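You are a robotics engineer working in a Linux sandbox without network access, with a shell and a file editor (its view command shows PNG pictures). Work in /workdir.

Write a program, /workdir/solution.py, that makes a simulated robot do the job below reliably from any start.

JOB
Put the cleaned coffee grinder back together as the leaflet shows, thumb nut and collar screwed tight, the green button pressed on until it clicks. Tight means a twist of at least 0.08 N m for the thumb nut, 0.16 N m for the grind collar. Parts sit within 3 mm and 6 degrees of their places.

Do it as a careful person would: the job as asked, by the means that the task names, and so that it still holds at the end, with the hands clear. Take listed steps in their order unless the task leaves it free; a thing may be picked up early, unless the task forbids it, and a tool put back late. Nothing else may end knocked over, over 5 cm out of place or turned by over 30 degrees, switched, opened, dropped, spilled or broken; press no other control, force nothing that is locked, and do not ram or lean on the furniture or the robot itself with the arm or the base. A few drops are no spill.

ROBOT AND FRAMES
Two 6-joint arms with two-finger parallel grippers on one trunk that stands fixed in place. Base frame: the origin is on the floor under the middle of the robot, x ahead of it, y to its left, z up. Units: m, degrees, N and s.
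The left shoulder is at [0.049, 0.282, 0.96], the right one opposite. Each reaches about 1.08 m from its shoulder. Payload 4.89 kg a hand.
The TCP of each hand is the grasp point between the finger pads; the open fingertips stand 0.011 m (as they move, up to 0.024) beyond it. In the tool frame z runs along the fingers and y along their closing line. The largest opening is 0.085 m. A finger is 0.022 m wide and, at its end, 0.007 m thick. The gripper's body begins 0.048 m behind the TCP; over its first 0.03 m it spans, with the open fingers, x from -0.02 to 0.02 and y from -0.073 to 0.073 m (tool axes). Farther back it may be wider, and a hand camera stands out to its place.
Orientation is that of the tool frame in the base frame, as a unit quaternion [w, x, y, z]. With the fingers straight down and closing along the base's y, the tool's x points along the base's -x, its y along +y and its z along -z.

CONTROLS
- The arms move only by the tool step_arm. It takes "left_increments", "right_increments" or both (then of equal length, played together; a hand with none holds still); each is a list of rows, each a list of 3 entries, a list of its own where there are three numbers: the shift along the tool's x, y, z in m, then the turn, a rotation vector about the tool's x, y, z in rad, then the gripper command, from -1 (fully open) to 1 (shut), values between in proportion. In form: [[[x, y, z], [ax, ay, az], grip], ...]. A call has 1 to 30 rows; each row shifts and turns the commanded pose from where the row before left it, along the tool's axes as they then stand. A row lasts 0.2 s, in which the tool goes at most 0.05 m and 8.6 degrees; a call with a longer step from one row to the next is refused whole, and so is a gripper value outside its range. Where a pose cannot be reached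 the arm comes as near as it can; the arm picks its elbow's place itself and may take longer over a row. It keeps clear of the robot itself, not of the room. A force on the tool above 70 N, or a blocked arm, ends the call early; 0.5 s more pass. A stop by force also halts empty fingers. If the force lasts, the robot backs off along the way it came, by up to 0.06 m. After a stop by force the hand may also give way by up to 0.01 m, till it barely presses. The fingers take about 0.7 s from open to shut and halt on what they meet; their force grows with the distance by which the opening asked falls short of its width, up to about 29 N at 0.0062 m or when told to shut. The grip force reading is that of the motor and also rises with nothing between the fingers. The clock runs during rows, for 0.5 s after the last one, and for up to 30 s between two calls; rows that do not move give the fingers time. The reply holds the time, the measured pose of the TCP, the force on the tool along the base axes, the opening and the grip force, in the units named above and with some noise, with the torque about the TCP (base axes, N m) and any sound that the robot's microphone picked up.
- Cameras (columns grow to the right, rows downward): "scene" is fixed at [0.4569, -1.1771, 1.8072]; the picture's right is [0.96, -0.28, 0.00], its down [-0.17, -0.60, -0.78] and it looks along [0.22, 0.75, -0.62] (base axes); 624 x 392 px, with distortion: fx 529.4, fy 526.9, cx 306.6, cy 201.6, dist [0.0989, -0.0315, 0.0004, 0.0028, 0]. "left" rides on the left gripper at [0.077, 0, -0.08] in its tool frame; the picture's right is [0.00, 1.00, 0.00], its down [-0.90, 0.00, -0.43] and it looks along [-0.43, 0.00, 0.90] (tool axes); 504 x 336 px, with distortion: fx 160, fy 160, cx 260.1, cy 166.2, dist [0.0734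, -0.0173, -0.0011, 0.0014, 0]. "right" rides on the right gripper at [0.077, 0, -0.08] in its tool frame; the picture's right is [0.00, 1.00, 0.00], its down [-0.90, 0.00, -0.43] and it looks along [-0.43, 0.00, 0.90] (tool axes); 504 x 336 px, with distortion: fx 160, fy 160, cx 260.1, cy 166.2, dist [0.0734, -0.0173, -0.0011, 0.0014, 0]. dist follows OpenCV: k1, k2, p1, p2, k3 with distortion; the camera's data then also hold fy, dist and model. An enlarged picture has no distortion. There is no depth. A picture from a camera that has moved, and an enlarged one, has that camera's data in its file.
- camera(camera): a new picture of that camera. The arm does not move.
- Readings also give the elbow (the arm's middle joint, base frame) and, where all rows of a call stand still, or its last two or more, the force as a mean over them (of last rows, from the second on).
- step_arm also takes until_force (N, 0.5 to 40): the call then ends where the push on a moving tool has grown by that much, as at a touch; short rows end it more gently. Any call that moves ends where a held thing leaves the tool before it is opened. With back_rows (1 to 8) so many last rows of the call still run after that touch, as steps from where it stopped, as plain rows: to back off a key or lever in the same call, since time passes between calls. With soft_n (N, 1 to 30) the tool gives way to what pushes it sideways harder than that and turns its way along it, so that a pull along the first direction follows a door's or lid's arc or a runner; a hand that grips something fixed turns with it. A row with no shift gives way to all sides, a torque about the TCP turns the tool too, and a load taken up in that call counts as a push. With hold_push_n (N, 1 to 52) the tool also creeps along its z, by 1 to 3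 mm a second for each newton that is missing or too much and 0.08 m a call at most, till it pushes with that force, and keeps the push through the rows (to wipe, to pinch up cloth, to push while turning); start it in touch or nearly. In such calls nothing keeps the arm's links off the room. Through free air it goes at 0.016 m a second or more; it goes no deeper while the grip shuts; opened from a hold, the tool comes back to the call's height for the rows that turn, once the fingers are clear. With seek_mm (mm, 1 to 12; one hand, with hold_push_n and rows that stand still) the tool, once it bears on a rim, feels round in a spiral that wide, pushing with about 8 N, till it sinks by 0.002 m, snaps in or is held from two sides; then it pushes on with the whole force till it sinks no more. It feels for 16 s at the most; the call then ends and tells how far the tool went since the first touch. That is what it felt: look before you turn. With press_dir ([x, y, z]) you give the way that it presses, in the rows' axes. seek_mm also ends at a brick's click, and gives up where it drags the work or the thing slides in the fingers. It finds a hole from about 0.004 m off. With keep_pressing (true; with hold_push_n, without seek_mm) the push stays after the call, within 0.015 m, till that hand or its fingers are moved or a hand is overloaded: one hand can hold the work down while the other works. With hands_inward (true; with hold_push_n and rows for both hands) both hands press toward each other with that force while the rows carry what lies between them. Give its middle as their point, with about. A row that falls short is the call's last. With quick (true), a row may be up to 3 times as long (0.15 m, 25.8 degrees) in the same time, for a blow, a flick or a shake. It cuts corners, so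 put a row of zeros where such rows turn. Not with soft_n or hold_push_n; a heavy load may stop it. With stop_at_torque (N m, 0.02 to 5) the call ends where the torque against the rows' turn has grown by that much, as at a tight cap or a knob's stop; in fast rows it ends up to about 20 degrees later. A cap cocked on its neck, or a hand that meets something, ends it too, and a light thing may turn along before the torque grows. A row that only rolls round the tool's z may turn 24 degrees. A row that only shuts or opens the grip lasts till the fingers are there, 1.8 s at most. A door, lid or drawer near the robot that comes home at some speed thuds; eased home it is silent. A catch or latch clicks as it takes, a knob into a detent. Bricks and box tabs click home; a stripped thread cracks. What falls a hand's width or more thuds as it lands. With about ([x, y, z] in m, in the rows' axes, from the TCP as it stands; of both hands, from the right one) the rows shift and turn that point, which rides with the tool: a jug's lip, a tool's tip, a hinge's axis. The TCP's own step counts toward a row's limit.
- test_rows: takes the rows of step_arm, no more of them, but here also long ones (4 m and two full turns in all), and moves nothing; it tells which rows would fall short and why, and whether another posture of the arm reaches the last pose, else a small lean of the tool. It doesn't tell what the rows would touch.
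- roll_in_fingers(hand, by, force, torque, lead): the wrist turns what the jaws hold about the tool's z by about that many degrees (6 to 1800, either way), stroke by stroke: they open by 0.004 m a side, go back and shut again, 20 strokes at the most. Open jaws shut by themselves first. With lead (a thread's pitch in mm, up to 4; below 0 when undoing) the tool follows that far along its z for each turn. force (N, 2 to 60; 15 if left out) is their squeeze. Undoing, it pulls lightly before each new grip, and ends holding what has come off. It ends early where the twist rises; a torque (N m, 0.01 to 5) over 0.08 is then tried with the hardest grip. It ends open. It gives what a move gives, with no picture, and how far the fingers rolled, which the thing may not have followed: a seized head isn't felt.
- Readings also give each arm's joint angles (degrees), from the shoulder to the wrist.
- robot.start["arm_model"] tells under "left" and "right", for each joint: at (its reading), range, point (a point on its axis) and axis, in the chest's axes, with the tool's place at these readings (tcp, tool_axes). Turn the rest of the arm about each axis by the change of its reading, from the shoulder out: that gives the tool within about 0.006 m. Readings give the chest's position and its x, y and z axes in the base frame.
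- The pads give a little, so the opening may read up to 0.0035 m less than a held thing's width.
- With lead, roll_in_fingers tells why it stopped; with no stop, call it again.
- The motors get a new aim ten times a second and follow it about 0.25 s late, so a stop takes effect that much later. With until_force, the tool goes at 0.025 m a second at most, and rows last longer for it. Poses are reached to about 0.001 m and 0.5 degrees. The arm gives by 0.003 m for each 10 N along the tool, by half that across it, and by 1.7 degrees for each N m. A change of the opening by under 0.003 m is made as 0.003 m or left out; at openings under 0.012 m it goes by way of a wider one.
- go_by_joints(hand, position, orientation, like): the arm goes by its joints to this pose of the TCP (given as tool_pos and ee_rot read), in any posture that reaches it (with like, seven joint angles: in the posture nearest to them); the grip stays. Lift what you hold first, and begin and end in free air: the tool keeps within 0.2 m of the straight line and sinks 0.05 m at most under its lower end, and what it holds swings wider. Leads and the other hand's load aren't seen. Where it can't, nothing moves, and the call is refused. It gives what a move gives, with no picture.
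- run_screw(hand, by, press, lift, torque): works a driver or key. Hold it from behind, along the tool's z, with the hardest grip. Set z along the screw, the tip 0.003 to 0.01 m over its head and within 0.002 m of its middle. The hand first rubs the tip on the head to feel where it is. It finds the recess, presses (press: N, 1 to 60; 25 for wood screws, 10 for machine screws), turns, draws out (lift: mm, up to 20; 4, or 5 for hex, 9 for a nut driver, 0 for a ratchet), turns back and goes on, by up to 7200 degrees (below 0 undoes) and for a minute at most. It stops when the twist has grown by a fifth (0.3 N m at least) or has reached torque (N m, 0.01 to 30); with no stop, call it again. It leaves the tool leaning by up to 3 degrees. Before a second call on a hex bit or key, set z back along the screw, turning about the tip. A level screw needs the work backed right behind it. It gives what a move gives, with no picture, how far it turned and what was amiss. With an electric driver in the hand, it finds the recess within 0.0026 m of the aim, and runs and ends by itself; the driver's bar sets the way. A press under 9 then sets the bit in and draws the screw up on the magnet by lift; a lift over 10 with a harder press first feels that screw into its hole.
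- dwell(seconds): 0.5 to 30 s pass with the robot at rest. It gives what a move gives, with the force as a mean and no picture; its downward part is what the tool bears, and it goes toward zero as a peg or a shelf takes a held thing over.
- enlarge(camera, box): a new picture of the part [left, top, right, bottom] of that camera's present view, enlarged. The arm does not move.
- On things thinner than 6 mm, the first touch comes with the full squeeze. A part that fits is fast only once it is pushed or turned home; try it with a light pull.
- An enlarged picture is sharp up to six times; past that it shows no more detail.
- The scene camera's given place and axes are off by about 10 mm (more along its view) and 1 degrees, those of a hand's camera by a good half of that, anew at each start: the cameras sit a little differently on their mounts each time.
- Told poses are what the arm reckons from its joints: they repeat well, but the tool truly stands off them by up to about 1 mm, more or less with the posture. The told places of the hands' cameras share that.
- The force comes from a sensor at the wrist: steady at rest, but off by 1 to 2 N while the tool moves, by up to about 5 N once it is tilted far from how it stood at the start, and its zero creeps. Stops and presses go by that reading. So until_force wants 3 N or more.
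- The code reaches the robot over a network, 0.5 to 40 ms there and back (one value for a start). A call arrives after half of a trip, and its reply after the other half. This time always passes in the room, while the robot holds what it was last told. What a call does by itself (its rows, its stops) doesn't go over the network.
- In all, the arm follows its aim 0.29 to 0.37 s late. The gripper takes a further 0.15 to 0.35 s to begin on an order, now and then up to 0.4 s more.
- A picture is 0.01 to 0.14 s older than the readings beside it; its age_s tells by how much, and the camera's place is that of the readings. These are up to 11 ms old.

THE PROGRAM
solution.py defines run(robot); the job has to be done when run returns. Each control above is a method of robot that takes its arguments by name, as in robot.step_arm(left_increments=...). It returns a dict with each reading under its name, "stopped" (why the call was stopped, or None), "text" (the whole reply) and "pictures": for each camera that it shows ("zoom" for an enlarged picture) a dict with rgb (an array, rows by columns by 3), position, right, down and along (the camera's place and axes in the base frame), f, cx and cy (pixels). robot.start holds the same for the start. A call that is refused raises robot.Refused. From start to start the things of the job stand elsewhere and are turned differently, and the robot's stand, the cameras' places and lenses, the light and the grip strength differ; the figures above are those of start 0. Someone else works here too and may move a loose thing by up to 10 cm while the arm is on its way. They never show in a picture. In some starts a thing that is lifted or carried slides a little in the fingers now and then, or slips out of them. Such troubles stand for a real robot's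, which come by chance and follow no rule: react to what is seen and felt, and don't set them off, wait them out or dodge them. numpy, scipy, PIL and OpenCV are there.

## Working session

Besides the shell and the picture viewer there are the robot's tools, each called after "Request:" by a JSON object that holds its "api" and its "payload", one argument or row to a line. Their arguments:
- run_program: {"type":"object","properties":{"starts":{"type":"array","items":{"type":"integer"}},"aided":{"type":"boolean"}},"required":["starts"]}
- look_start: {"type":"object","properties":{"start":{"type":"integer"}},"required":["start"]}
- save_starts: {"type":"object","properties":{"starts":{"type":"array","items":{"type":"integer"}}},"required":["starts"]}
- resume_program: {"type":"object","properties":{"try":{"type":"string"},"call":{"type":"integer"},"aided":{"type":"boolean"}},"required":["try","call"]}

Start 0 reads:
time_s: 0.0
left_tool_pos: [0.615, 0.241, 1.1379]
left_ee_rot: [0.0, 0.0, 1.0, 0.0]
left_wrist_force: [0.0, 0.0, 0.0]
left_wrist_torque: [0.0, 0.0, 0.0]
left_grip_width: 0.0852
left_grasp_force: 0.1
left_joint angles: [4.6, 10.2, 0.0, 79.5, 89.7, 90.0, 4.6]
left_elbow: [0.1349, 0.4068, 1.378]
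right_tool_pos: [0.509, -0.2342, 1.1982]
right_ee_rot: [0.0, 0.0, 1.0, 0.0]
right_wrist_force: [0.0, 0.0, 0.0]
right_wrist_torque: [0.0, 0.0, 0.0]
right_grip_width: 0.0852
right_grasp_force: 0.0
right_joint angles: [6.5, -2.8, 0.0, 84.6, 81.8, 90.0, 6.5]
right_elbow: [0.0391, -0.4149, 1.3838]
chest position: [-0.0001, -0.0002, 0.9599]
chest axes: [[1.0, 0.0, 0.0], [0.0, 1.0, 0.0], [0.0, 0.0, 1.0]]
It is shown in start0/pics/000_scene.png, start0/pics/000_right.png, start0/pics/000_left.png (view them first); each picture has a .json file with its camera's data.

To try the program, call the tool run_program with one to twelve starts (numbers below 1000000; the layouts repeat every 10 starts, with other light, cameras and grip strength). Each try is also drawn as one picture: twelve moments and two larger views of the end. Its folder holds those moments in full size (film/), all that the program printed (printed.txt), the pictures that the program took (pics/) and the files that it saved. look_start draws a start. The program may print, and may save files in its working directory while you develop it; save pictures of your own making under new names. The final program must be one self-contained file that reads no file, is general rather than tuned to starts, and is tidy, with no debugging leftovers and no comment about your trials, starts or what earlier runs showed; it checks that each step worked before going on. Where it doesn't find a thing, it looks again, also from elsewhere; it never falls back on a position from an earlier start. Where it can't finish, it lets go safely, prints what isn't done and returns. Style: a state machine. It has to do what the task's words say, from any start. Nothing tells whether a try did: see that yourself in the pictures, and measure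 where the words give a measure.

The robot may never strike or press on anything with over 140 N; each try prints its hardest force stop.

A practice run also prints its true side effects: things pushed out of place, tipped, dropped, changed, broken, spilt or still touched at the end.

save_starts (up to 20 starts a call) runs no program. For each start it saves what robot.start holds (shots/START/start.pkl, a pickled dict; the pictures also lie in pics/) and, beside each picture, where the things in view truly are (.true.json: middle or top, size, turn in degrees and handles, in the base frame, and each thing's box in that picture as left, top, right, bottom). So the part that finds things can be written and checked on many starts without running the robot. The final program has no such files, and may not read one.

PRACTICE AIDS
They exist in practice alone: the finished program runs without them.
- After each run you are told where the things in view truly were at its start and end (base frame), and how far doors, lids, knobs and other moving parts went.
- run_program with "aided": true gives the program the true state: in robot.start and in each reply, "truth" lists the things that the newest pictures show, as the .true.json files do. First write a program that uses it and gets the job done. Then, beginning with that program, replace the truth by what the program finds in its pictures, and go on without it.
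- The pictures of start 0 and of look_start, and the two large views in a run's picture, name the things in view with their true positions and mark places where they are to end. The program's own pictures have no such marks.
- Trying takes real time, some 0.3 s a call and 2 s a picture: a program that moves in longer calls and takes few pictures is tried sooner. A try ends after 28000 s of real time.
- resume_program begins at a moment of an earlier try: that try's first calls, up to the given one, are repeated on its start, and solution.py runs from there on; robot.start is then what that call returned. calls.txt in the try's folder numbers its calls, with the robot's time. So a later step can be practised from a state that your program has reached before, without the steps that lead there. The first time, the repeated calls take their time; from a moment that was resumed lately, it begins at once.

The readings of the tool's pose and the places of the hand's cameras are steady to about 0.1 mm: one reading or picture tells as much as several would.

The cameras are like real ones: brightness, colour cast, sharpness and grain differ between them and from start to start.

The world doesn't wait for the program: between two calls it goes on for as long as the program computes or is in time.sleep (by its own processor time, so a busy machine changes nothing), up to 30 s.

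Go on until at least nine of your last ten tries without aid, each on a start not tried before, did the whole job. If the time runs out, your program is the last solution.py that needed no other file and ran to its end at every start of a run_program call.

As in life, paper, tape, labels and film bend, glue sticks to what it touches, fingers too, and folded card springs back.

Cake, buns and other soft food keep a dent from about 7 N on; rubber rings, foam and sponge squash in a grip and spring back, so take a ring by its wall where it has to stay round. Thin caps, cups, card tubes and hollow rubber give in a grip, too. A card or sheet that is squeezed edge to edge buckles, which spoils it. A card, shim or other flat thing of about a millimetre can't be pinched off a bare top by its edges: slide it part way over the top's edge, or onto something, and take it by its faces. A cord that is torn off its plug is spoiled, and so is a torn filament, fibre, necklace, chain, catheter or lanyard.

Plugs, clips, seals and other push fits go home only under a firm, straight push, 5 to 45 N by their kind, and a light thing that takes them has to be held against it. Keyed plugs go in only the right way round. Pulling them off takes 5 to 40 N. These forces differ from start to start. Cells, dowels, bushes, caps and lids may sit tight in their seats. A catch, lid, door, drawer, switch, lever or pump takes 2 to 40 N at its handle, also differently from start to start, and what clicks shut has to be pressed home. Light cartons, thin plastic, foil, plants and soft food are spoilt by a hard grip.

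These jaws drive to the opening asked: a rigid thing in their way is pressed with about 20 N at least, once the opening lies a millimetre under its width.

```bash
cd /workdir; ls -laR . | head -50; for f in start0/pics/*.json; do echo $f; cat $f; echo; done; nproc; free -g; python3 -c "import cv2, scipy, numpy; print(cv2.__version__, scipy.__version__, numpy.__version__)"; pip list 2>/dev/null
```

```text
.:
total 16
drwxr-xr-x  4 agent agent 4096 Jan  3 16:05 .
drwxr-xr-x 22 root  root  4096 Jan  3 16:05 ..
drwxr-xr-x  2 agent agent 4096 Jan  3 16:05 pics
drwxr-xr-x  3 agent agent 4096 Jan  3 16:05 start0

./pics:
total 8
drwxr-xr-x 2 agent agent 4096 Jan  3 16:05 .
drwxr-xr-x 4 agent agent 4096 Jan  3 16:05 ..

./start0:
total 12
drwxr-xr-x 3 agent agent 4096 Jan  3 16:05 .
drwxr-xr-x 4 agent agent 4096 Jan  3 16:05 ..
drwxr-xr-x 2 agent agent 4096 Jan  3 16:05 pics

./start0/pics:
total 844
drwxr-xr-x 2 agent agent   4096 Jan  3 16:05 .
drwxr-xr-x 3 agent agent   4096 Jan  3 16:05 ..
-rw-r--r-- 1 agent agent    271 Jan  1  1970 000_left.json
-rw-r--r-- 1 agent agent 233092 Jan  1  1970 000_left.png
-rw-r--r-- 1 agent agent    276 Jan  1  1970 000_right.json
-rw-r--r-- 1 agent agent 232715 Jan  1  1970 000_right.png
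-rw-r--r-- 1 agent agent    277 Jan  1  1970 000_scene.json
-rw-r--r-- 1 agent agent 376665 Jan  1  1970 000_scene.png
start0/pics/000_left.json
{"position": [0.5375, 0.2412, 1.2176], "right": [0.0008, 1.0, 0.0001], "down": [0.9028, -0.0007, 0.43], "along": [0.43, -0.0003, -0.9028], "f": 160.0, "cx": 260.1, "cy": 166.2, "fy": 160.0, "dist": [0.0734, -0.0173, -0.0011, 0.0014, 0], "model": "radial", "age_s": 0.041}
start0/pics/000_right.json
{"position": [0.4319, -0.2339, 1.2791], "right": [0.0012, 1.0, 0.0002], "down": [0.9026, -0.0012, 0.4303], "along": [0.4303, -0.0003, -0.9026], "f": 160.0, "cx": 260.1, "cy": 166.2, "fy": 160.0, "dist": [0.0734, -0.0173, -0.0011, 0.0014, 0], "model": "radial", "age_s": 0.035}
start0/pics/000_scene.json
{"position": [0.4569, -1.1771, 1.8072], "right": [0.9605, -0.2782, 0.0], "down": [-0.1736, -0.5996, -0.7813], "along": [0.2173, 0.7504, -0.6242], "f": 529.4, "cx": 306.6, "cy": 201.6, "fy": 526.9, "dist": [0.0989, -0.0315, 0.0004, 0.0028, 0], "model": "radial", "age_s": 0.064}
2
               total        used        free      shared  buff/cache   available
Mem:               3           0           3           0           0           3
Swap:              0           0           0
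4.12.0 1.16.1 2.3.5
```

View /workdir/start0/pics/000_scene.png

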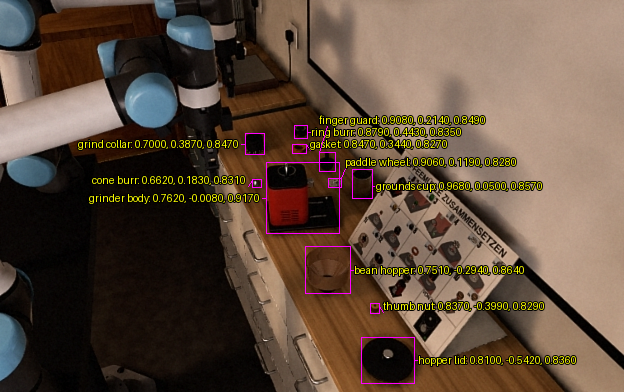

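View /workdir/start0/pics/000_right.png

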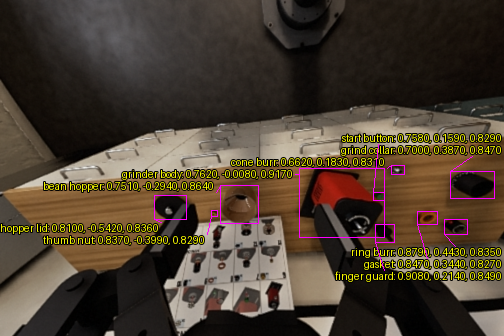

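View /workdir/start0/pics/000_left.png

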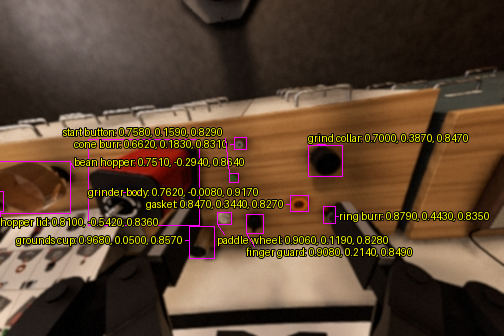

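Request:
{"api": "save_starts", "payload": {
  "starts": [0,1,2,3,4,5,6,7,8,9,10,11,12,13,14,15,16,17,18,19]
}}

```text
shots/0: start.pkl, pics/000_scene.true.json, pics/000_right.true.json, pics/000_left.true.json
shots/1: start.pkl, pics/000_scene.true.json, pics/000_right.true.json, pics/000_left.true.json
shots/2: start.pkl, pics/000_scene.true.json, pics/000_right.true.json, pics/000_left.true.json
shots/3: start.pkl, pics/000_scene.true.json, pics/000_right.true.json, pics/000_left.true.json
shots/4: start.pkl, pics/000_scene.true.json, pics/000_right.true.json, pics/000_left.true.json
shots/5: start.pkl, pics/000_scene.true.json, pics/000_right.true.json, pics/000_left.true.json
shots/6: start.pkl, pics/000_scene.true.json, pics/000_right.true.json, pics/000_left.true.json
shots/7: start.pkl, pics/000_scene.true.json, pics/000_right.true.json, pics/000_left.true.json
shots/8: start.pkl, pics/000_scene.true.json, pics/000_right.true.json, pics/000_left.true.json
shots/9: start.pkl, pics/000_scene.true.json, pics/000_right.true.json, pics/000_left.true.json
shots/10: start.pkl, pics/000_scene.true.json, pics/000_right.true.json, pics/000_left.true.json
shots/11: start.pkl, pics/000_scene.true.json, pics/000_right.true.json, pics/000_left.true.json
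shots/12: start.pkl, pics/000_scene.true.json, pics/000_right.true.json, pics/000_left.true.json
shots/13: start.pkl, pics/000_scene.true.json, pics/000_right.true.json, pics/000_left.true.json
shots/14: start.pkl, pics/000_scene.true.json, pics/000_right.true.json, pics/000_left.true.json
shots/15: start.pkl, pics/000_scene.true.json, pics/000_right.true.json, pics/000_left.true.json
shots/16: start.pkl, pics/000_scene.true.json, pics/000_right.true.json, pics/000_left.true.json
shots/17: start.pkl, pics/000_scene.true.json, pics/000_right.true.json, pics/000_left.true.json
shots/18: start.pkl, pics/000_scene.true.json, pics/000_right.true.json, pics/000_left.true.json
shots/19: start.pkl, pics/000_scene.true.json, pics/000_right.true.json, pics/000_left.true.json
```

```bash
cd /workdir; ls shots shots/0 shots/0/pics; cat shots/0/pics/*scene*.true.json; python3 -c "
import pickle
d=pickle.load(open('shots/0/start.pkl','rb'))
for k,v in d.items():
    if k!='pictures': print(k,':',v)
for k,v in d['pictures'].items():
    print(k,{a:(b if a!='rgb' else b.shape) for a,b in v.items()})
"
```

```text
shots:
0
1
10
11
12
13
14
15
16
17
18
19
2
3
4
5
6
7
8
9

shots/0:
pics
start.pkl

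shots/0/pics:
000_left.json
000_left.png
000_left.true.json
000_right.json
000_right.png
000_right.true.json
000_scene.json
000_scene.png
000_scene.true.json
{"time_s": 0.0, "things": [{"name": "grinder body", "centre": [0.762, -0.008, 0.917], "size": [0.14, 0.2, 0.19], "yaw": 81.0, "tilt": 0, "foot_top_z": [0.822, 1.012], "box": [266, 162, 339, 233]}, {"name": "paddle wheel", "centre": [0.906, 0.119, 0.828], "size": [0.042, 0.042, 0.012], "yaw": 94.0, "tilt": 0, "foot_top_z": [0.822, 0.834], "box": [328, 178, 341, 187]}, {"name": "cone burr", "centre": [0.662, 0.183, 0.831], "size": [0.027, 0.027, 0.018], "yaw": -159.0, "tilt": 0, "foot_top_z": [0.822, 0.84], "box": [252, 179, 261, 187]}, {"name": "ring burr", "centre": [0.879, 0.443, 0.835], "size": [0.05, 0.043, 0.026], "yaw": 49.0, "tilt": 0, "foot_top_z": [0.822, 0.848], "box": [294, 125, 307, 138]}, {"name": "gasket", "centre": [0.847, 0.344, 0.827], "size": [0.05, 0.05, 0.011], "yaw": -137.0, "tilt": 0, "foot_top_z": [0.822, 0.833], "box": [292, 144, 306, 153]}, {"name": "bean hopper", "centre": [0.751, -0.294, 0.864], "size": [0.11, 0.11, 0.085], "yaw": 88.0, "tilt": 0, "foot_top_z": [0.822, 0.907], "box": [305, 246, 350, 293]}, {"name": "finger guard", "centre": [0.908, 0.214, 0.849], "size": [0.05, 0.05, 0.055], "yaw": 73.0, "tilt": 0, "foot_top_z": [0.822, 0.877], "box": [319, 152, 335, 171]}, {"name": "hopper lid", "centre": [0.81, -0.542, 0.836], "size": [0.112, 0.112, 0.029], "yaw": -64.0, "tilt": 0, "foot_top_z": [0.822, 0.851], "box": [361, 337, 414, 383]}, {"name": "grounds cup", "centre": [0.968, 0.05, 0.857], "size": [0.056, 0.056, 0.07], "yaw": -6.0, "tilt": 0, "foot_top_z": [0.822, 0.892], "box": [352, 169, 372, 198]}, {"name": "thumb nut", "centre": [0.837, -0.399, 0.829], "size": [0.019, 0.018, 0.014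], "yaw": 148.0, "tilt": 0, "foot_top_z": [0.822, 0.836], "box": [370, 303, 379, 313]}, {"name": "grind collar", "centre": [0.7, 0.387, 0.847], "size": [0.06, 0.06, 0.05], "yaw": -159.0, "tilt": 0, "foot_top_z": [0.822, 0.872], "box": [245, 133, 264, 154]}, {"name": "start button", "centre": [0.758, 0.159, 0.829], "size": [0.022, 0.022, 0.015], "yaw": 58.0, "tilt": 0, "foot_top_z": [0.822, 0.837]}]}stopped : None
text : time_s: 0.0
left_tool_pos: [0.615, 0.241, 1.1379]
left_ee_rot: [0.0, 0.0, 1.0, 0.0]
left_wrist_force: [0.0, 0.0, 0.0]
left_wrist_torque: [0.0, 0.0, 0.0]
left_grip_width: 0.0852
left_grasp_force: 0.1
left_joint angles: [4.6, 10.2, 0.0, 79.5, 89.7, 90.0, 4.6]
left_elbow: [0.1349, 0.4068, 1.378]
right_tool_pos: [0.509, -0.2342, 1.1982]
right_ee_rot: [0.0, 0.0, 1.0, 0.0]
right_wrist_force: [0.0, 0.0, 0.0]
right_wrist_torque: [0.0, 0.0, 0.0]
right_grip_width: 0.0852
right_grasp_force: 0.0
right_joint angles: [6.5, -2.8, 0.0, 84.6, 81.8, 90.0, 6.5]
right_elbow: [0.0391, -0.4149, 1.3838]
chest position: [-0.0001, -0.0002, 0.9599]
chest axes: [[1.0, 0.0, 0.0], [0.0, 1.0, 0.0], [0.0, 0.0, 1.0]]
time_s : 0.0
left_tool_pos : [0.615, 0.241, 1.1379]
left_ee_rot : [0.0, 0.0, 1.0, 0.0]
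left_wrist_force : [0.0, 0.0, 0.0]
left_wrist_torque : [0.0, 0.0, 0.0]
left_grip_width : 0.0852
left_grasp_force : 0.1
left_joint angles : [4.6, 10.2, 0.0, 79.5, 89.7, 90.0, 4.6]
left_elbow : [0.1349, 0.4068, 1.378]
right_tool_pos : [0.509, -0.2342, 1.1982]
right_ee_rot : [0.0, 0.0, 1.0, 0.0]
right_wrist_force : [0.0, 0.0, 0.0]
right_wrist_torque : [0.0, 0.0, 0.0]
right_grip_width : 0.0852
right_grasp_force : 0.0
right_joint angles : [6.5, -2.8, 0.0, 84.6, 81.8, 90.0, 6.5]
right_elbow : [0.0391, -0.4149, 1.3838]
chest position : [-0.0001, -0.0002, 0.9599]
chest axes : [[1.0, 0.0, 0.0], [0.0, 1.0, 0.0], [0.0, 0.0, 1.0]]
arm_model : {'left': {'at': [4.6, 10.24, 0.0, 79.49, 89.73, 89.98, 4.6], 'range': [[-170.0, 170.0], [-95.0, 112.0], [0.0, 0.0], [2.0, 164.0], [-66.0, 273.0], [-170.0, 170.0], [-175.0, 175.0]], 'point': [[0.06, 0.42, 0.0], [0.0489, 0.2824, 0.0], [0.0489, 0.2824, 0.0], [0.1348, 0.407, 0.4182], [0.5255, 0.3755, 0.42], [0.5153, 0.2489, 0.42], [0.615, 0.2409, 0.32]], 'axis': [[0.0, 0.0, -1.0], [0.0802, 0.9968, 0.0], [0.0, 0.0, 0.0], [0.0802, 0.9968, 0.0], [-0.0802, -0.9968, 0.0], [0.9968, -0.0802, -0.0002], [0.0002, 0.0003, 1.0]], 'slides': [False, False, False, False, False, False, False], 'tcp': [0.6149, 0.2408, 0.178], 'tool_axes': [[-1.0, 0.0, 0.0002], [0.0, 1.0, -0.0003], [-0.0002, -0.0003, -1.0]]}, 'right': {'at': [6.48, -2.8, 0.0, 84.62, 81.81, 90.0, 6.49], 'range': [[-170.0, 170.0], [-95.0, 112.0], [0.0, 0.0], [2.0, 164.0], [-66.0, 273.0], [-170.0, 170.0], [-175.0, 175.0]], 'point': [[0.06, -0.42, 0.0], [0.0444, -0.2829, 0.0], [0.0444, -0.2829, 0.0], [0.0386, -0.4154, 0.4245], [0.4241, -0.3716, 0.4803], [0.4098, -0.2454, 0.4803], [0.5091, -0.2341, 0.3803]], 'axis': [[0.0, 0.0, 1.0], [-0.1129, 0.9936, 0.0], [0.0, 0.0, 0.0], [-0.1129, 0.9936, 0.0], [0.1129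, -0.9936, 0.0], [-0.9936, -0.1129, 0.0001], [-0.0001, 0.0, -1.0]], 'slides': [False, False, False, False, False, False, False], 'tcp': [0.5091, -0.2341, 0.2382], 'tool_axes': [[-1.0, 0.0002, 0.0001], [0.0002, 1.0, 0.0], [-0.0001, 0.0, -1.0]]}}
scene {'position': array([ 0.4569, -1.1771,  1.8072]), 'right': array([ 0.9605, -0.2782,  0.    ]), 'down': array([-0.1736, -0.5996, -0.7813]), 'along': array([ 0.2173,  0.7504, -0.6242]), 'f': 529.4, 'cx': 306.6, 'cy': 201.6, 'fy': 526.9, 'dist': array([ 0.0989, -0.0315,  0.0004,  0.0028,  0.    ]), 'model': 'radial', 'age_s': 0.064, 'rgb': (392, 624, 3)}
right {'position': array([ 0.4319, -0.2339,  1.2791]), 'right': array([1.2e-03, 1.0e+00, 2.0e-04]), 'down': array([ 0.9026, -0.0012,  0.4303]), 'along': array([ 4.303e-01, -3.000e-04, -9.026e-01]), 'f': 160.0, 'cx': 260.1, 'cy': 166.2, 'fy': 160.0, 'dist': array([ 0.0734, -0.0173, -0.0011,  0.0014,  0.    ]), 'model': 'radial', 'age_s': 0.035, 'rgb': (336, 504, 3)}
left {'position': array([0.5375, 0.2412, 1.2176]), 'right': array([8.e-04, 1.e+00, 1.e-04]), 'down': array([ 9.028e-01, -7.000e-04,  4.300e-01]), 'along': array([ 4.300e-01, -3.000e-04, -9.028e-01]), 'f': 160.0, 'cx': 260.1, 'cy': 166.2, 'fy': 160.0, 'dist': array([ 0.0734, -0.0173, -0.0011,  0.0014,  0.    ]), 'model': 'radial', 'age_s': 0.041, 'rgb': (336, 504, 3)}
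```

```bash
cd /workdir; python3 - <<'E'
import json,glob
for s in range(20):
    th={}
    for c in ['scene','left','right']:
        for t in json.load(open(f'shots/{s}/pics/000_{c}.true.json'))['things']:
            th[t['name']]=t
    print('---',s)
    if s<11:
      for n,t in sorted(th.items()):
        print(f"{n:14s}",t['centre'],t['size'],t['yaw'],t['tilt'],t['foot_top_z'], {k:v for k,v in t.items() if k not in('name','centre','size','yaw','tilt','foot_top_z','box')})
E
python3 - <<'E'
import pickle,numpy as np,cv2
ims=[]
for s in range(10):
    d=pickle.load(open(f'/workdir/shots/{s}/start.pkl','rb'))
    ims.append(d['pictures']['scene']['rgb'])
    print(s,d['pictures']['scene']['position'],d['pictures']['scene']['f'],d['left_tool_pos'],d['right_tool_pos'],d['left_ee_rot'],d['right_ee_rot'],d['chest position'],d['pictures']['left']['f'],ims[-1].shape,d['pictures']['left']['rgb'].shape)
ims+= [ims[0]*0]*2
cv2.imwrite('/tmp/m.png',np.vstack([np.hstack(ims[i*3:i*3+3]) for i in range(4)])[:,:,::-1])
E
```

```text
--- 0
bean hopper    [0.751, -0.294, 0.864] [0.11, 0.11, 0.085] 88.0 0 [0.822, 0.907] {}
cone burr      [0.662, 0.183, 0.831] [0.027, 0.027, 0.018] -159.0 0 [0.822, 0.84] {}
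finger guard   [0.908, 0.214, 0.849] [0.05, 0.05, 0.055] 73.0 0 [0.822, 0.877] {}
gasket         [0.847, 0.344, 0.827] [0.05, 0.05, 0.011] -137.0 0 [0.822, 0.833] {}
grind collar   [0.7, 0.387, 0.847] [0.06, 0.06, 0.05] -159.0 0 [0.822, 0.872] {}
grinder body   [0.762, -0.008, 0.917] [0.14, 0.2, 0.19] 81.0 0 [0.822, 1.012] {}
grounds cup    [0.968, 0.05, 0.857] [0.056, 0.056, 0.07] -6.0 0 [0.822, 0.892] {}
hopper lid     [0.81, -0.542, 0.836] [0.112, 0.112, 0.029] -64.0 0 [0.822, 0.851] {}
paddle wheel   [0.906, 0.119, 0.828] [0.042, 0.042, 0.012] 94.0 0 [0.822, 0.834] {}
ring burr      [0.879, 0.443, 0.835] [0.05, 0.043, 0.026] 49.0 0 [0.822, 0.848] {}
start button   [0.758, 0.159, 0.829] [0.022, 0.022, 0.015] 58.0 0 [0.822, 0.837] {}
thumb nut      [0.837, -0.399, 0.829] [0.019, 0.018, 0.014] 148.0 0 [0.822, 0.836] {}
--- 1
bean hopper    [0.731, -0.256, 0.864] [0.11, 0.11, 0.085] 176.0 0 [0.822, 0.907] {}
cone burr      [0.684, 0.214, 0.831] [0.027, 0.027, 0.018] 55.0 0 [0.822, 0.84] {}
finger guard   [0.996, 0.195, 0.849] [0.05, 0.05, 0.055] 63.0 0 [0.822, 0.877] {}
gasket         [0.901, 0.197, 0.827] [0.05, 0.05, 0.011] -33.0 0 [0.822, 0.833] {}
grind collar   [0.77, 0.286, 0.847] [0.06, 0.06, 0.05] -44.0 0 [0.822, 0.872] {}
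grinder body   [0.789, -0.059, 0.917] [0.14, 0.2, 0.19] -92.0 0 [0.822, 1.012] {}
grounds cup    [0.964, 0.103, 0.857] [0.056, 0.056, 0.07] -73.0 0 [0.822, 0.892] {}
hopper lid     [0.705, -0.476, 0.836] [0.112, 0.112, 0.029] 166.0 0 [0.822, 0.851] {}
paddle wheel   [0.82, 0.122, 0.828] [0.042, 0.042, 0.012] -105.0 0 [0.822, 0.834] {}
ring burr      [0.744, 0.42, 0.835] [0.05, 0.043, 0.026] 85.0 0 [0.822, 0.848] {}
start button   [0.863, 0.32, 0.829] [0.022, 0.022, 0.015] -4.0 0 [0.822, 0.837] {}
thumb nut      [0.765, -0.368, 0.829] [0.019, 0.018, 0.014] 34.0 0 [0.822, 0.836] {}
--- 2
bean hopper    [0.711, -0.205, 0.864] [0.11, 0.11, 0.085] -74.0 0 [0.822, 0.907] {}
cone burr      [0.805, 0.068, 0.831] [0.027, 0.027, 0.018] -111.0 0 [0.822, 0.84] {}
finger guard   [0.746, 0.324, 0.849] [0.05, 0.05, 0.055] -161.0 0 [0.822, 0.877] {}
gasket         [0.994, 0.011, 0.827] [0.05, 0.05, 0.011] -77.0 0 [0.822, 0.833] {}
grind collar   [0.825, 0.235, 0.847] [0.06, 0.06, 0.05] 112.0 0 [0.822, 0.872] {}
grinder body   [0.82, -0.048, 0.917] [0.14, 0.2, 0.19] -95.0 0 [0.822, 1.012] {}
grounds cup    [1.001, 0.223, 0.857] [0.056, 0.056, 0.07] -166.0 0 [0.822, 0.892] {}
hopper lid     [0.642, -0.528, 0.836] [0.112, 0.112, 0.029] 164.0 0 [0.822, 0.851] {}
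paddle wheel   [0.73, 0.1, 0.828] [0.042, 0.042, 0.012] 35.0 0 [0.822, 0.834] {}
ring burr      [0.876, 0.087, 0.835] [0.05, 0.043, 0.026] -9.0 0 [0.822, 0.848] {}
start button   [0.901, 0.177, 0.829] [0.022, 0.022, 0.015] 84.0 0 [0.822, 0.837] {}
thumb nut      [0.753, -0.358, 0.829] [0.019, 0.018, 0.014] 104.0 0 [0.822, 0.836] {}
--- 3
bean hopper    [0.674, -0.278, 0.864] [0.11, 0.11, 0.085] -85.0 0 [0.822, 0.907] {}
cone burr      [0.801, 0.029, 0.831] [0.027, 0.027, 0.018] -63.0 0 [0.822, 0.84] {}
finger guard   [0.936, 0.083, 0.849] [0.05, 0.05, 0.055] 27.0 0 [0.822, 0.877] {}
gasket         [0.771, 0.264, 0.827] [0.05, 0.05, 0.011] -87.0 0 [0.822, 0.833] {}
grind collar   [0.652, 0.098, 0.847] [0.06, 0.06, 0.05] -73.0 0 [0.822, 0.872] {}
grinder body   [0.736, -0.103, 0.917] [0.14, 0.2, 0.19] -98.0 0 [0.822, 1.012] {}
grounds cup    [0.905, 0.333, 0.857] [0.056, 0.056, 0.07] -126.0 0 [0.822, 0.892] {}
hopper lid     [0.62, -0.617, 0.836] [0.112, 0.112, 0.029] 76.0 0 [0.822, 0.851] {}
paddle wheel   [0.943, -0.124, 0.828] [0.042, 0.042, 0.012] -55.0 0 [0.822, 0.834] {}
ring burr      [0.92, 0.197, 0.835] [0.05, 0.043, 0.026] 102.0 0 [0.822, 0.848] {}
start button   [0.728, 0.167, 0.829] [0.022, 0.022, 0.015] 28.0 0 [0.822, 0.837] {}
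thumb nut      [0.626, -0.383, 0.829] [0.019, 0.018, 0.014] 29.0 0 [0.822, 0.836] {}
--- 4
bean hopper    [0.736, 0.014, 0.864] [0.11, 0.11, 0.085] -65.0 0 [0.822, 0.907] {}
cone burr      [0.732, 0.579, 0.831] [0.027, 0.027, 0.018] -163.0 0 [0.822, 0.84] {}
finger guard   [0.733, 0.345, 0.849] [0.05, 0.05, 0.055] 144.0 0 [0.822, 0.877] {}
gasket         [0.637, 0.33, 0.827] [0.05, 0.05, 0.011] -74.0 0 [0.822, 0.833] {}
grind collar   [0.848, 0.365, 0.847] [0.06, 0.06, 0.05] 49.0 0 [0.822, 0.872] {}
grinder body   [0.793, 0.203, 0.917] [0.14, 0.2, 0.19] -82.0 0 [0.822, 1.012] {}
grounds cup    [0.683, 0.436, 0.857] [0.056, 0.056, 0.07] -57.0 0 [0.822, 0.892] {}
hopper lid     [0.77, -0.127, 0.836] [0.112, 0.112, 0.029] -72.0 0 [0.822, 0.851] {}
paddle wheel   [0.98, 0.251, 0.828] [0.042, 0.042, 0.012] 77.0 0 [0.822, 0.834] {}
ring burr      [0.598, 0.583, 0.835] [0.05, 0.043, 0.026] -4.0 0 [0.822, 0.848] {}
start button   [0.776, 0.495, 0.829] [0.022, 0.022, 0.015] 120.0 0 [0.822, 0.837] {}
thumb nut      [0.861, -0.207, 0.829] [0.019, 0.018, 0.014] -106.0 0 [0.822, 0.836] {}
--- 5
bean hopper    [0.677, -0.461, 0.864] [0.11, 0.11, 0.085] 69.0 0 [0.822, 0.907] {}
cone burr      [0.806, 0.219, 0.831] [0.027, 0.027, 0.018] 40.0 0 [0.822, 0.84] {}
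finger guard   [0.727, 0.148, 0.849] [0.05, 0.05, 0.055] 75.0 0 [0.822, 0.877] {}
gasket         [1.014, -0.002, 0.827] [0.05, 0.05, 0.011] -164.0 0 [0.822, 0.833] {}
grind collar   [0.984, 0.194, 0.847] [0.06, 0.06, 0.05] -129.0 0 [0.822, 0.872] {}
grinder body   [0.795, -0.243, 0.917] [0.14, 0.2, 0.19] 82.0 0 [0.822, 1.012] {}
grounds cup    [0.907, -0.099, 0.857] [0.056, 0.056, 0.07] 96.0 0 [0.822, 0.892] {}
hopper lid     [0.627, -0.636, 0.836] [0.112, 0.112, 0.029] 177.0 0 [0.822, 0.851] {}
paddle wheel   [0.843, 0.034, 0.828] [0.042, 0.042, 0.012] 123.0 0 [0.822, 0.834] {}
ring burr      [0.823, -0.085, 0.835] [0.05, 0.043, 0.026] 165.0 0 [0.822, 0.848] {}
start button   [0.846, -0.033, 0.829] [0.022, 0.022, 0.015] -164.0 0 [0.822, 0.837] {}
thumb nut      [0.662, -0.198, 0.829] [0.019, 0.018, 0.014] -79.0 0 [0.822, 0.836] {}
--- 6
bean hopper    [0.735, -0.186, 0.864] [0.11, 0.11, 0.085] -103.0 0 [0.822, 0.907] {}
cone burr      [0.967, 0.297, 0.831] [0.027, 0.027, 0.018] 85.0 0 [0.822, 0.84] {}
finger guard   [0.916, 0.439, 0.849] [0.05, 0.05, 0.055] -167.0 0 [0.822, 0.877] {}
gasket         [0.827, 0.416, 0.827] [0.05, 0.05, 0.011] 29.0 0 [0.822, 0.833] {}
grind collar   [0.968, 0.15, 0.847] [0.06, 0.06, 0.05] 94.0 0 [0.822, 0.872] {}
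grinder body   [0.797, 0.066, 0.917] [0.14, 0.2, 0.19] -66.0 0 [0.822, 1.012] {}
grounds cup    [0.849, 0.29, 0.857] [0.056, 0.056, 0.07] 43.0 0 [0.822, 0.892] {}
hopper lid     [0.772, -0.511, 0.836] [0.112, 0.112, 0.029] -72.0 0 [0.822, 0.851] {}
paddle wheel   [0.969, 0.019, 0.828] [0.042, 0.042, 0.012] 29.0 0 [0.822, 0.834] {}
ring burr      [0.741, 0.369, 0.835] [0.05, 0.043, 0.026] 162.0 0 [0.822, 0.848] {}
start button   [0.647, 0.012, 0.829] [0.022, 0.022, 0.015] -134.0 0 [0.822, 0.837] {}
thumb nut      [0.67, -0.088, 0.829] [0.019, 0.018, 0.014] -66.0 0 [0.822, 0.836] {}
0 [ 0.4569 -1.1771  1.8072] 529.4 [0.615, 0.241, 1.1379] [0.509, -0.2342, 1.1982] [0.0, 0.0, 1.0, 0.0] [0.0, 0.0, 1.0, 0.0] [-0.0001, -0.0002, 0.9599] 160.0 (392, 624, 3) (336, 504, 3)
1 [ 0.3505 -0.7012  1.6617] 415.1 [0.5742, 0.3019, 1.1447] [0.4524, -0.1413, 1.2303] [0.0, 0.0, 1.0, 0.0] [0.001, 0.0, 1.0, 0.0] [-0.0001, -0.0, 0.9599] 160.0 (392, 624, 3) (336, 504, 3)
2 [0.4151 0.4495 1.7554] 377.9 [0.4484, 0.1541, 1.2196] [0.5027, -0.2476, 1.2161] [-0.001, 0.001, 1.0, 0.0] [0.0, 0.001, 1.0, 0.0] [-0.0001, 0.0001, 0.96] 160.0 (392, 624, 3) (336, 504, 3)
3 [ 0.2684 -0.8483  1.6211] 393.6 [0.5285, 0.1856, 1.1898] [0.5099, -0.2327, 1.1403] [-0.001, 0.0, 1.0, -0.001] [0.0, 0.0, 1.0, 0.0] [0.0002, -0.0001, 0.96] 160.0 (392, 624, 3) (336, 504, 3)
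4 [ 0.3911 -0.5719  2.0562] 529.4 [0.4682, 0.4211, 1.2013] [0.3871, -0.0296, 1.2214] [0.0, 0.0, 1.0, 0.0] [0.0, 0.0, 1.0, 0.0] [0.0001, -0.0001, 0.96] 160.0 (392, 624, 3) (336, 504, 3)
5 [ 0.2184 -0.7895  1.6806] 466.0 [0.4553, 0.132, 1.2174] [0.4527, -0.3305, 1.2206] [-0.001, 0.0, 1.0, 0.0] [0.0, 0.0, 1.0, 0.0] [-0.0, -0.0001, 0.96] 160.0 (392, 624, 3) (336, 504, 3)
6 [ 0.1536 -0.7499  2.0721] 529.4 [0.6233, 0.4305, 1.1305] [0.47, -0.0625, 1.1515] [0.0, 0.0, 1.0, 0.0] [0.0, 0.0, 1.0, 0.0] [-0.0001, -0.0, 0.9599] 160.0 (392, 624, 3) (336, 504, 3)
7 [ 0.4157 -0.8069  1.6824] 404.1 [0.5988, 0.2689, 1.1429] [0.5215, -0.2057, 1.1458] [-0.001, 0.0, 1.0, 0.0] [0.001, -0.001, 1.0, 0.0] [-0.0, 0.0001, 0.9599] 160.0 (392, 624, 3) (336, 504, 3)
8 [ 0.4659 -0.4692  1.7231] 449.7 [0.5502, 0.3378, 1.1515] [0.538, -0.1553, 1.1621] [0.0, 0.0, 1.0, 0.0] [0.0, -0.001, 1.0, 0.0] [0.0001, 0.0, 0.96] 160.0 (392, 624, 3) (336, 504, 3)
9 [ 0.3957 -0.8316  1.5308] 395.2 [0.4957, 0.2623, 1.2311] [0.5469, -0.1227, 1.1279] [0.0, 0.001, 1.0, 0.0] [0.0, 0.0, 1.0, 0.0] [0.0001, 0.0, 0.96] 160.0 (392, 624, 3) (336, 504, 3)Traceback (most recent call last):
  File "<stdin>", line 10, in <module>
KeyError: 'size'
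```

View /tmp/m.png

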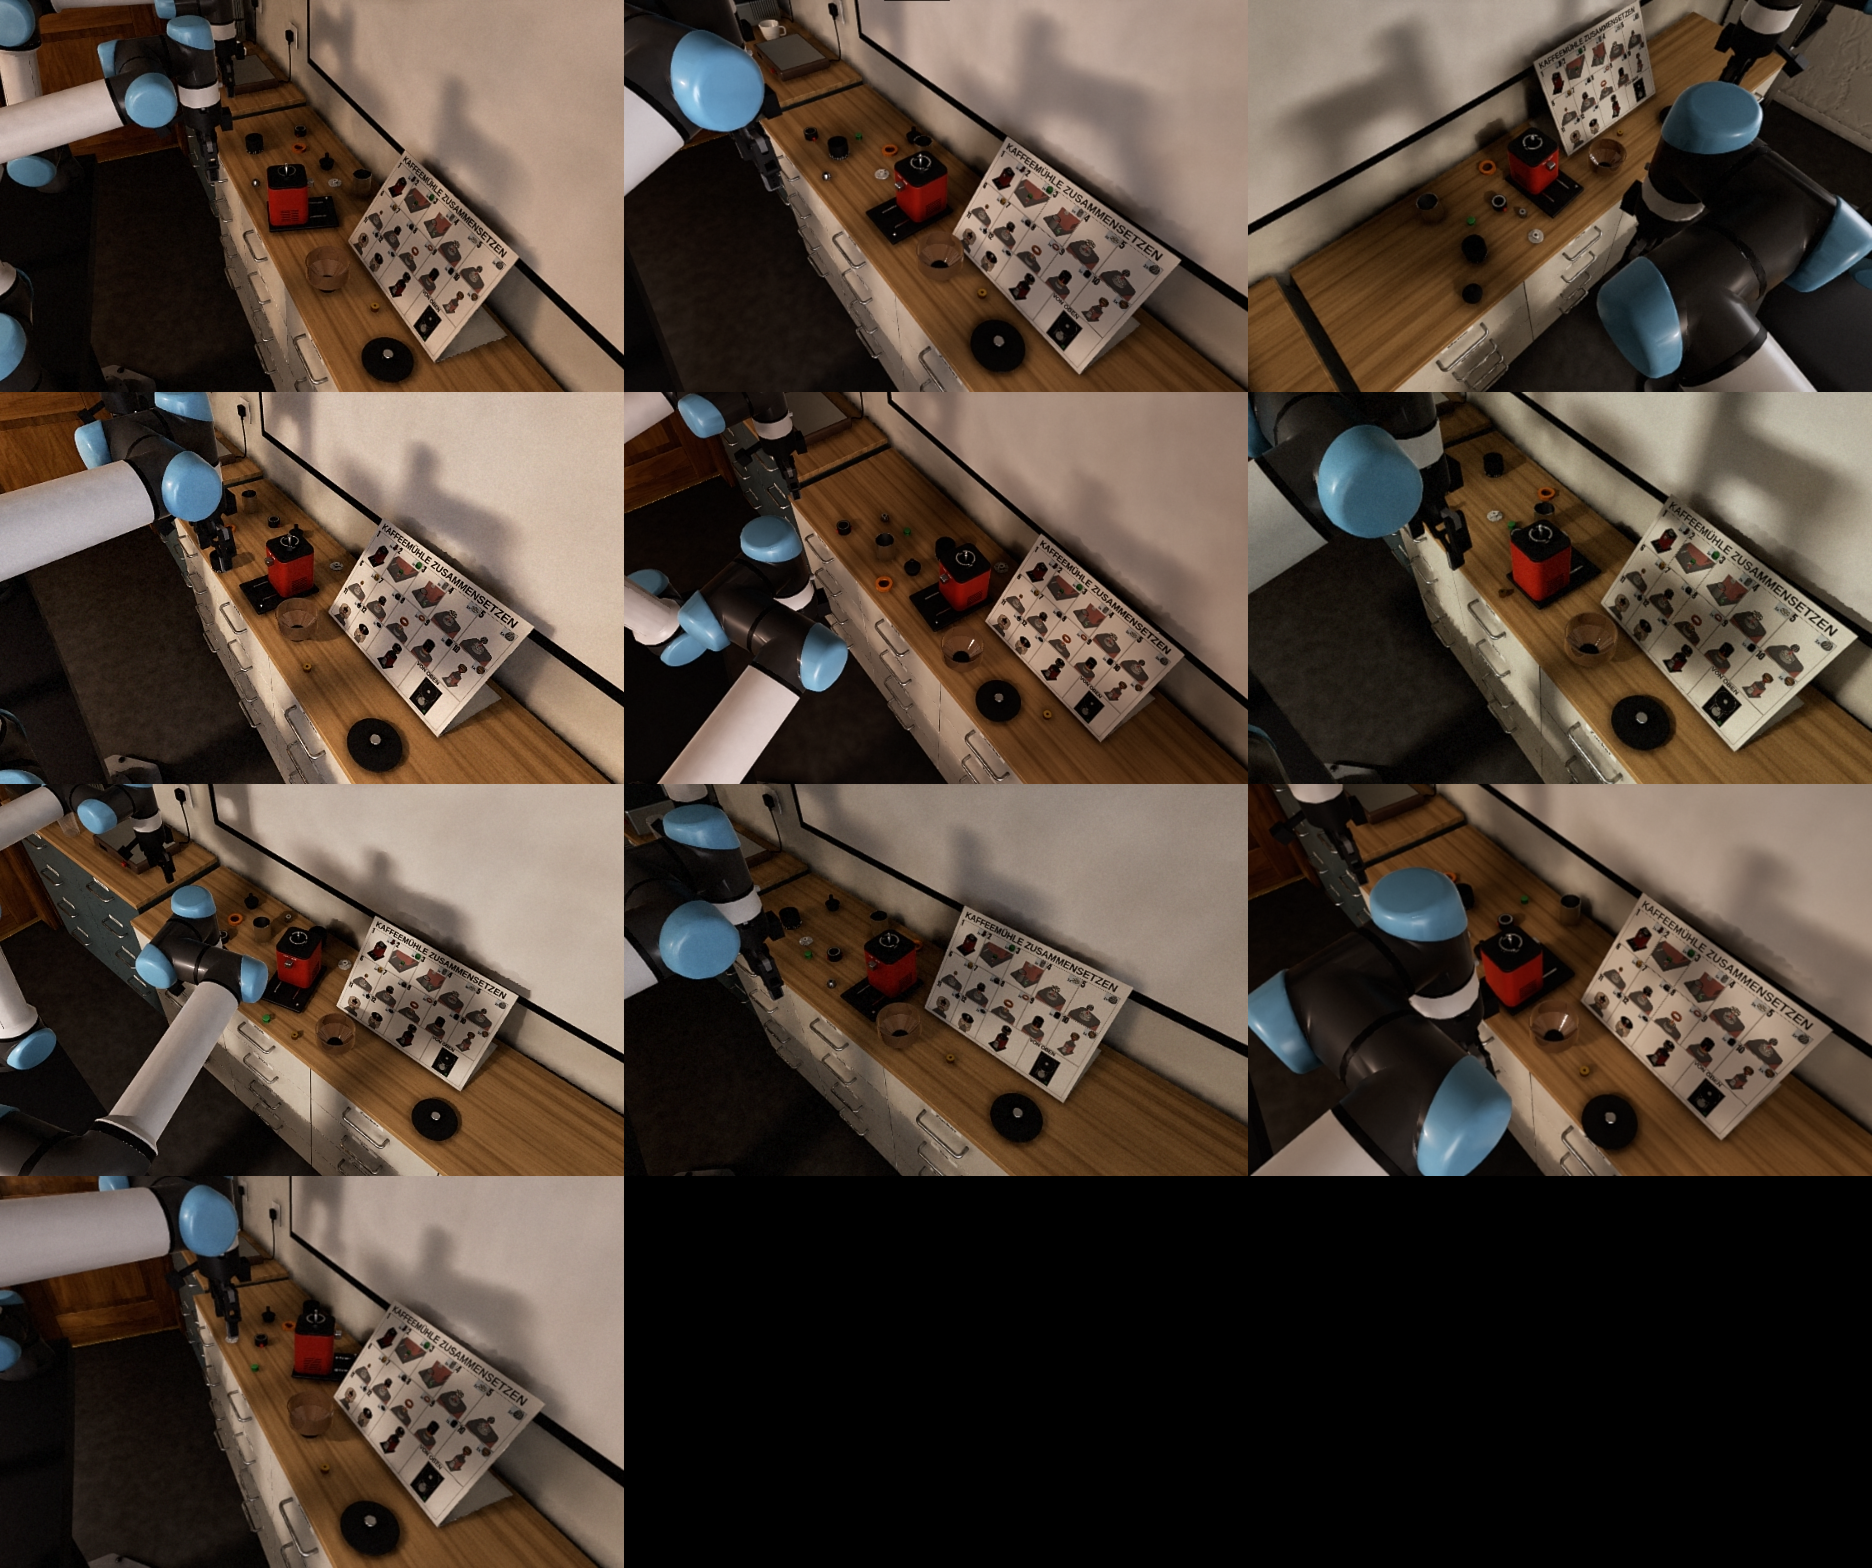

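```bash
cd /workdir; python3 - <<'E'
import json,glob
for s in range(7,20):
    th={}
    for c in ['scene','left','right']:
        for t in json.load(open(f'shots/{s}/pics/000_{c}.true.json'))['things']:
            if 'size' not in t: print(s,c,t); continue
            th[t['name']]=t
    print('---',s)
    if s<12:
      for n,t in sorted(th.items()):
        print(f"{n:14s}",t['centre'],t['yaw'])
E
mkdir -p dev; cat > dev/base.py <<'E'
import numpy as np, cv2, pickle
from scipy.spatial.transform import Rotation as Rot
def Rq(q): return Rot.from_quat([q[1],q[2],q[3],q[0]]).as_matrix()
def down(yaw=0.0,pitch=0.0):
    return Rot.from_euler('z',yaw,degrees=True).as_matrix()@Rot.from_euler('y',-pitch,degrees=True).as_matrix()@np.diag([-1.,1,-1])
class Arm:
    def __init__(s,robot,hand):
        s.r=robot;s.h=hand;s.g=-1.;s.upd(robot.start); s.cp=s.p.copy(); s.cR=s.R.copy()
    def upd(s,o):
        s.o=o;s.p=np.array(o[s.h+'_tool_pos']);s.R=Rq(o[s.h+'_ee_rot']); return o
    def step(s,rows,**k):
        o=s.r.step_arm(**{s.h+'_increments':rows},**k); s.upd(o)
        if o['stopped']: print('STOP',o['stopped'])
        return o
    def go(s,p,R=None,v=0.04,g=None,hold=0,**k):
        p=np.array(p,float)
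        if R is None:R=s.R
        if g is not None: s.g=g
        rv=Rot.from_matrix(s.R.T@R).as_rotvec()
        n=int(max(1,np.ceil(np.linalg.norm(p-s.p)/v),np.ceil(np.degrees(np.linalg.norm(rv))/8)))
        rows=[];Rc=s.R.copy()
        for i in range(n):
            rows.append([(Rc.T@(p-s.p)/n).tolist(),(rv/n).tolist(),s.g]);Rc=Rc@Rot.from_rotvec(rv/n).as_matrix()
        rows+=[[[0,0,0],[0,0,0],s.g]]*hold
        for i in range(0,len(rows),30): o=s.step(rows[i:i+30],**k)
        return o
E
cat dev/base.py > solution.py; cat >> solution.py <<'E'
def run(robot):
    R=Arm(robot,'right')
    o=R.go([0.72,-0.36,1.15],down(0,25))
    print(o['text'], o['pictures'].keys())
    o=robot.camera(camera='right')
    print(o['text'])
    for y in range(3):
        for x in range(4):
            o=robot.enlarge(camera='right',box=[60+x*90,60+y*70,60+x*90+126,60+y*70+84])
    print(o['text'],{k:(v if k!='rgb' else v.shape) for k,v in o['pictures']['zoom'].items()})
E
```

```text
--- 7
bean hopper    [0.758, -0.268, 0.864] -18.0
cone burr      [0.714, 0.014, 0.831] 72.0
finger guard   [0.902, 0.344, 0.849] -34.0
gasket         [1.005, 0.001, 0.827] 114.0
grind collar   [0.749, 0.347, 0.847] -131.0
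grinder body   [0.818, -0.096, 0.917] -81.0
grounds cup    [0.959, 0.13, 0.857] 103.0
hopper lid     [0.836, -0.596, 0.836] -16.0
paddle wheel   [0.744, 0.236, 0.828] -22.0
ring burr      [0.78, 0.114, 0.835] -18.0
start button   [0.719, 0.167, 0.829] 24.0
thumb nut      [0.819, -0.395, 0.829] -174.0
--- 8
bean hopper    [0.765, -0.041, 0.864] -73.0
cone burr      [0.718, 0.494, 0.831] -156.0
finger guard   [0.756, 0.274, 0.849] -124.0
gasket         [0.809, 0.595, 0.827] 151.0
grind collar   [0.803, 0.48, 0.847] -19.0
grinder body   [0.809, 0.144, 0.917] 96.0
grounds cup    [1.018, 0.26, 0.857] 5.0
hopper lid     [0.752, -0.259, 0.836] 72.0
paddle wheel   [0.74, 0.367, 0.828] 87.0
ring burr      [0.859, 0.337, 0.835] 136.0
start button   [0.952, 0.391, 0.829] -126.0
thumb nut      [0.775, -0.144, 0.829] -30.0
--- 9
bean hopper    [0.703, -0.193, 0.864] 165.0
cone burr      [0.717, 0.486, 0.831] -46.0
finger guard   [0.802, 0.373, 0.849] 90.0
gasket         [0.851, 0.297, 0.827] 149.0
grind collar   [0.956, 0.346, 0.847] 174.0
grinder body   [0.864, 0.03, 0.917] 59.0
grounds cup    [0.867, 0.196, 0.857] 35.0
hopper lid     [0.698, -0.476, 0.836] -121.0
paddle wheel   [0.645, 0.296, 0.828] -55.0
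ring burr      [0.726, 0.236, 0.835] 75.0
start button   [0.661, 0.105, 0.829] 74.0
thumb nut      [0.683, -0.318, 0.829] -105.0
--- 10
bean hopper    [0.751, -0.294, 0.864] 88.0
cone burr      [0.662, 0.183, 0.831] -159.0
finger guard   [0.908, 0.214, 0.849] 73.0
gasket         [0.847, 0.344, 0.827] -137.0
grind collar   [0.7, 0.387, 0.847] -159.0
grinder body   [0.762, -0.008, 0.917] 81.0
grounds cup    [0.968, 0.05, 0.857] -6.0
hopper lid     [0.81, -0.542, 0.836] -64.0
paddle wheel   [0.906, 0.119, 0.828] 94.0
ring burr      [0.879, 0.443, 0.835] 49.0
start button   [0.758, 0.159, 0.829] 58.0
thumb nut      [0.837, -0.399, 0.829] 148.0
--- 11
bean hopper    [0.731, -0.256, 0.864] 176.0
cone burr      [0.684, 0.214, 0.831] 55.0
finger guard   [0.996, 0.195, 0.849] 63.0
gasket         [0.901, 0.197, 0.827] -33.0
grind collar   [0.77, 0.286, 0.847] -44.0
grinder body   [0.789, -0.059, 0.917] -92.0
grounds cup    [0.964, 0.103, 0.857] -73.0
hopper lid     [0.705, -0.476, 0.836] 166.0
paddle wheel   [0.82, 0.122, 0.828] -105.0
ring burr      [0.744, 0.42, 0.835] 85.0
start button   [0.863, 0.32, 0.829] -4.0
thumb nut      [0.765, -0.368, 0.829] 34.0
--- 12
--- 13
--- 14
--- 15
--- 16
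--- 17
--- 18
--- 19
```

Request:
{"api": "run_program", "payload": {
  "starts": [0],
  "aided": true
}}

```text
start 0: the program ran to its end; ended at 2 s after 14 calls; force stops 0; side effects: none; picture: runs/002_start0/film.png
truly, at the start (base frame, m): grinder body middle [0.762, -0.008, 0.917], turned 81.0 degrees; paddle wheel middle [0.906, 0.119, 0.828], turned 94.0 degrees; cone burr middle [0.662, 0.183, 0.831], turned -159.0 degrees; ring burr middle [0.879, 0.443, 0.835], turned 49.0 degrees; gasket middle [0.847, 0.344, 0.827], turned -137.0 degrees; bean hopper middle [0.751, -0.294, 0.864], turned 88.0 degrees; finger guard middle [0.908, 0.214, 0.849], turned 73.0 degrees; hopper lid middle [0.81, -0.542, 0.836], turned -64.0 degrees; grounds cup middle [0.968, 0.05, 0.857], turned -6.0 degrees; thumb nut middle [0.837, -0.399, 0.829], turned 148.0 degrees; grind collar middle [0.7, 0.387, 0.847], turned -159.0 degrees; start button middle [0.758, 0.159, 0.829], turned 58.0 degrees
truly, at the end (base frame, m): grinder body middle [0.762, -0.008, 0.917], turned 81.0 degrees; paddle wheel middle [0.906, 0.119, 0.828], turned 94.0 degrees; cone burr middle [0.662, 0.183, 0.831], turned -159.0 degrees; ring burr middle [0.879, 0.443, 0.835], turned 49.0 degrees; gasket middle [0.847, 0.344, 0.827], turned -137.0 degrees; bean hopper middle [0.751, -0.294, 0.864], turned 88.0 degrees; finger guard middle [0.908, 0.214, 0.849], turned 73.0 degrees; hopper lid middle [0.81, -0.542, 0.836], turned -64.0 degrees; grounds cup middle [0.968, 0.05, 0.857], turned -6.0 degrees; thumb nut middle [0.837, -0.399, 0.829], turned 148.0 degrees; grind collar middle [0.7, 0.387, 0.847], turned -159.0 degrees; start button middle [0.758, 0.159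, 0.829], turned 58.0 degrees; leaflet middle [0.974, -0.353, 0.955], turned -83.0 degrees
time_s: 2.1
left_tool_pos: [0.615, 0.241, 1.1379]
left_ee_rot: [0.0, 0.0, 1.0, 0.0]
left_wrist_force: [0.2, -0.1, 0.0]
left_wrist_torque: [0.01, 0.05, -0.01]
left_grip_width: 0.0852
left_grasp_force: 0.1
left_joint angles: [4.6, 10.2, 0.0, 79.5, 89.7, 90.0, 4.6]
left_elbow: [0.1349, 0.4068, 1.378]
right_tool_pos: [0.7199, -0.3606, 1.1502]
right_ee_rot: [0.215, -0.001, 0.977, -0.001]
right_wrist_force: [-1.9, 1.0, -0.3]
right_wrist_torque: [-0.14, -0.3, -0.08]
right_grip_width: 0.0852
right_grasp_force: 0.0
right_joint angles: [-7.7, 8.9, 0.0, 88.6, 122.2, 86.8, -7.1]
right_elbow: [0.126, -0.4221, 1.3802]
right joints allow a turn about the tool's z of: [180.0, -160.0]
chest position: [-0.0001, -0.0002, 0.9599]
chest axes: [[1.0, 0.0, 0.0], [0.0, 1.0, 0.0], [0.0, 0.0, 1.0]] dict_keys([])
taken
4.07 times; it has an f, cx and cy of its own {'position': array([ 0.6162, -0.3604,  1.1909]), 'right': array([-5.e-04,  1.e+00, -8.e-04]), 'down': array([0.6381, 0.0009, 0.7699]), 'along': array([ 7.699e-01, -1.000e-04, -6.381e-01]), 'f': 651.5, 'cx': -256.6, 'cy': -129.5, 'age_s': 0.019, 'rgb': (332, 504, 3)}
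```

```bash
cd /workdir; ls runs/*; ls runs/002_start0/pics; cat runs/002_start0/calls.txt
```

```text
calls.txt
film
film.png
pics
printed.txt
solution.py
000_left.json
000_left.png
000_right.json
000_right.png
000_scene.json
000_scene.png
002_right.json
002_right.png
003_zoom.json
003_zoom.png
004_zoom.json
004_zoom.png
005_zoom.json
005_zoom.png
006_zoom.json
006_zoom.png
007_zoom.json
007_zoom.png
008_zoom.json
008_zoom.png
009_zoom.json
009_zoom.png
010_zoom.json
010_zoom.png
011_zoom.json
011_zoom.png
012_zoom.json
012_zoom.png
013_zoom.json
013_zoom.png
014_zoom.json
014_zoom.png
1 2.1 s step_arm
2 2.1 s camera
3 2.1 s enlarge
4 2.1 s enlarge
5 2.1 s enlarge
6 2.1 s enlarge
7 2.2 s enlarge
8 2.2 s enlarge
9 2.2 s enlarge
10 2.2 s enlarge
11 2.2 s enlarge
12 2.2 s enlarge
13 2.2 s enlarge
14 2.2 s enlarge
```

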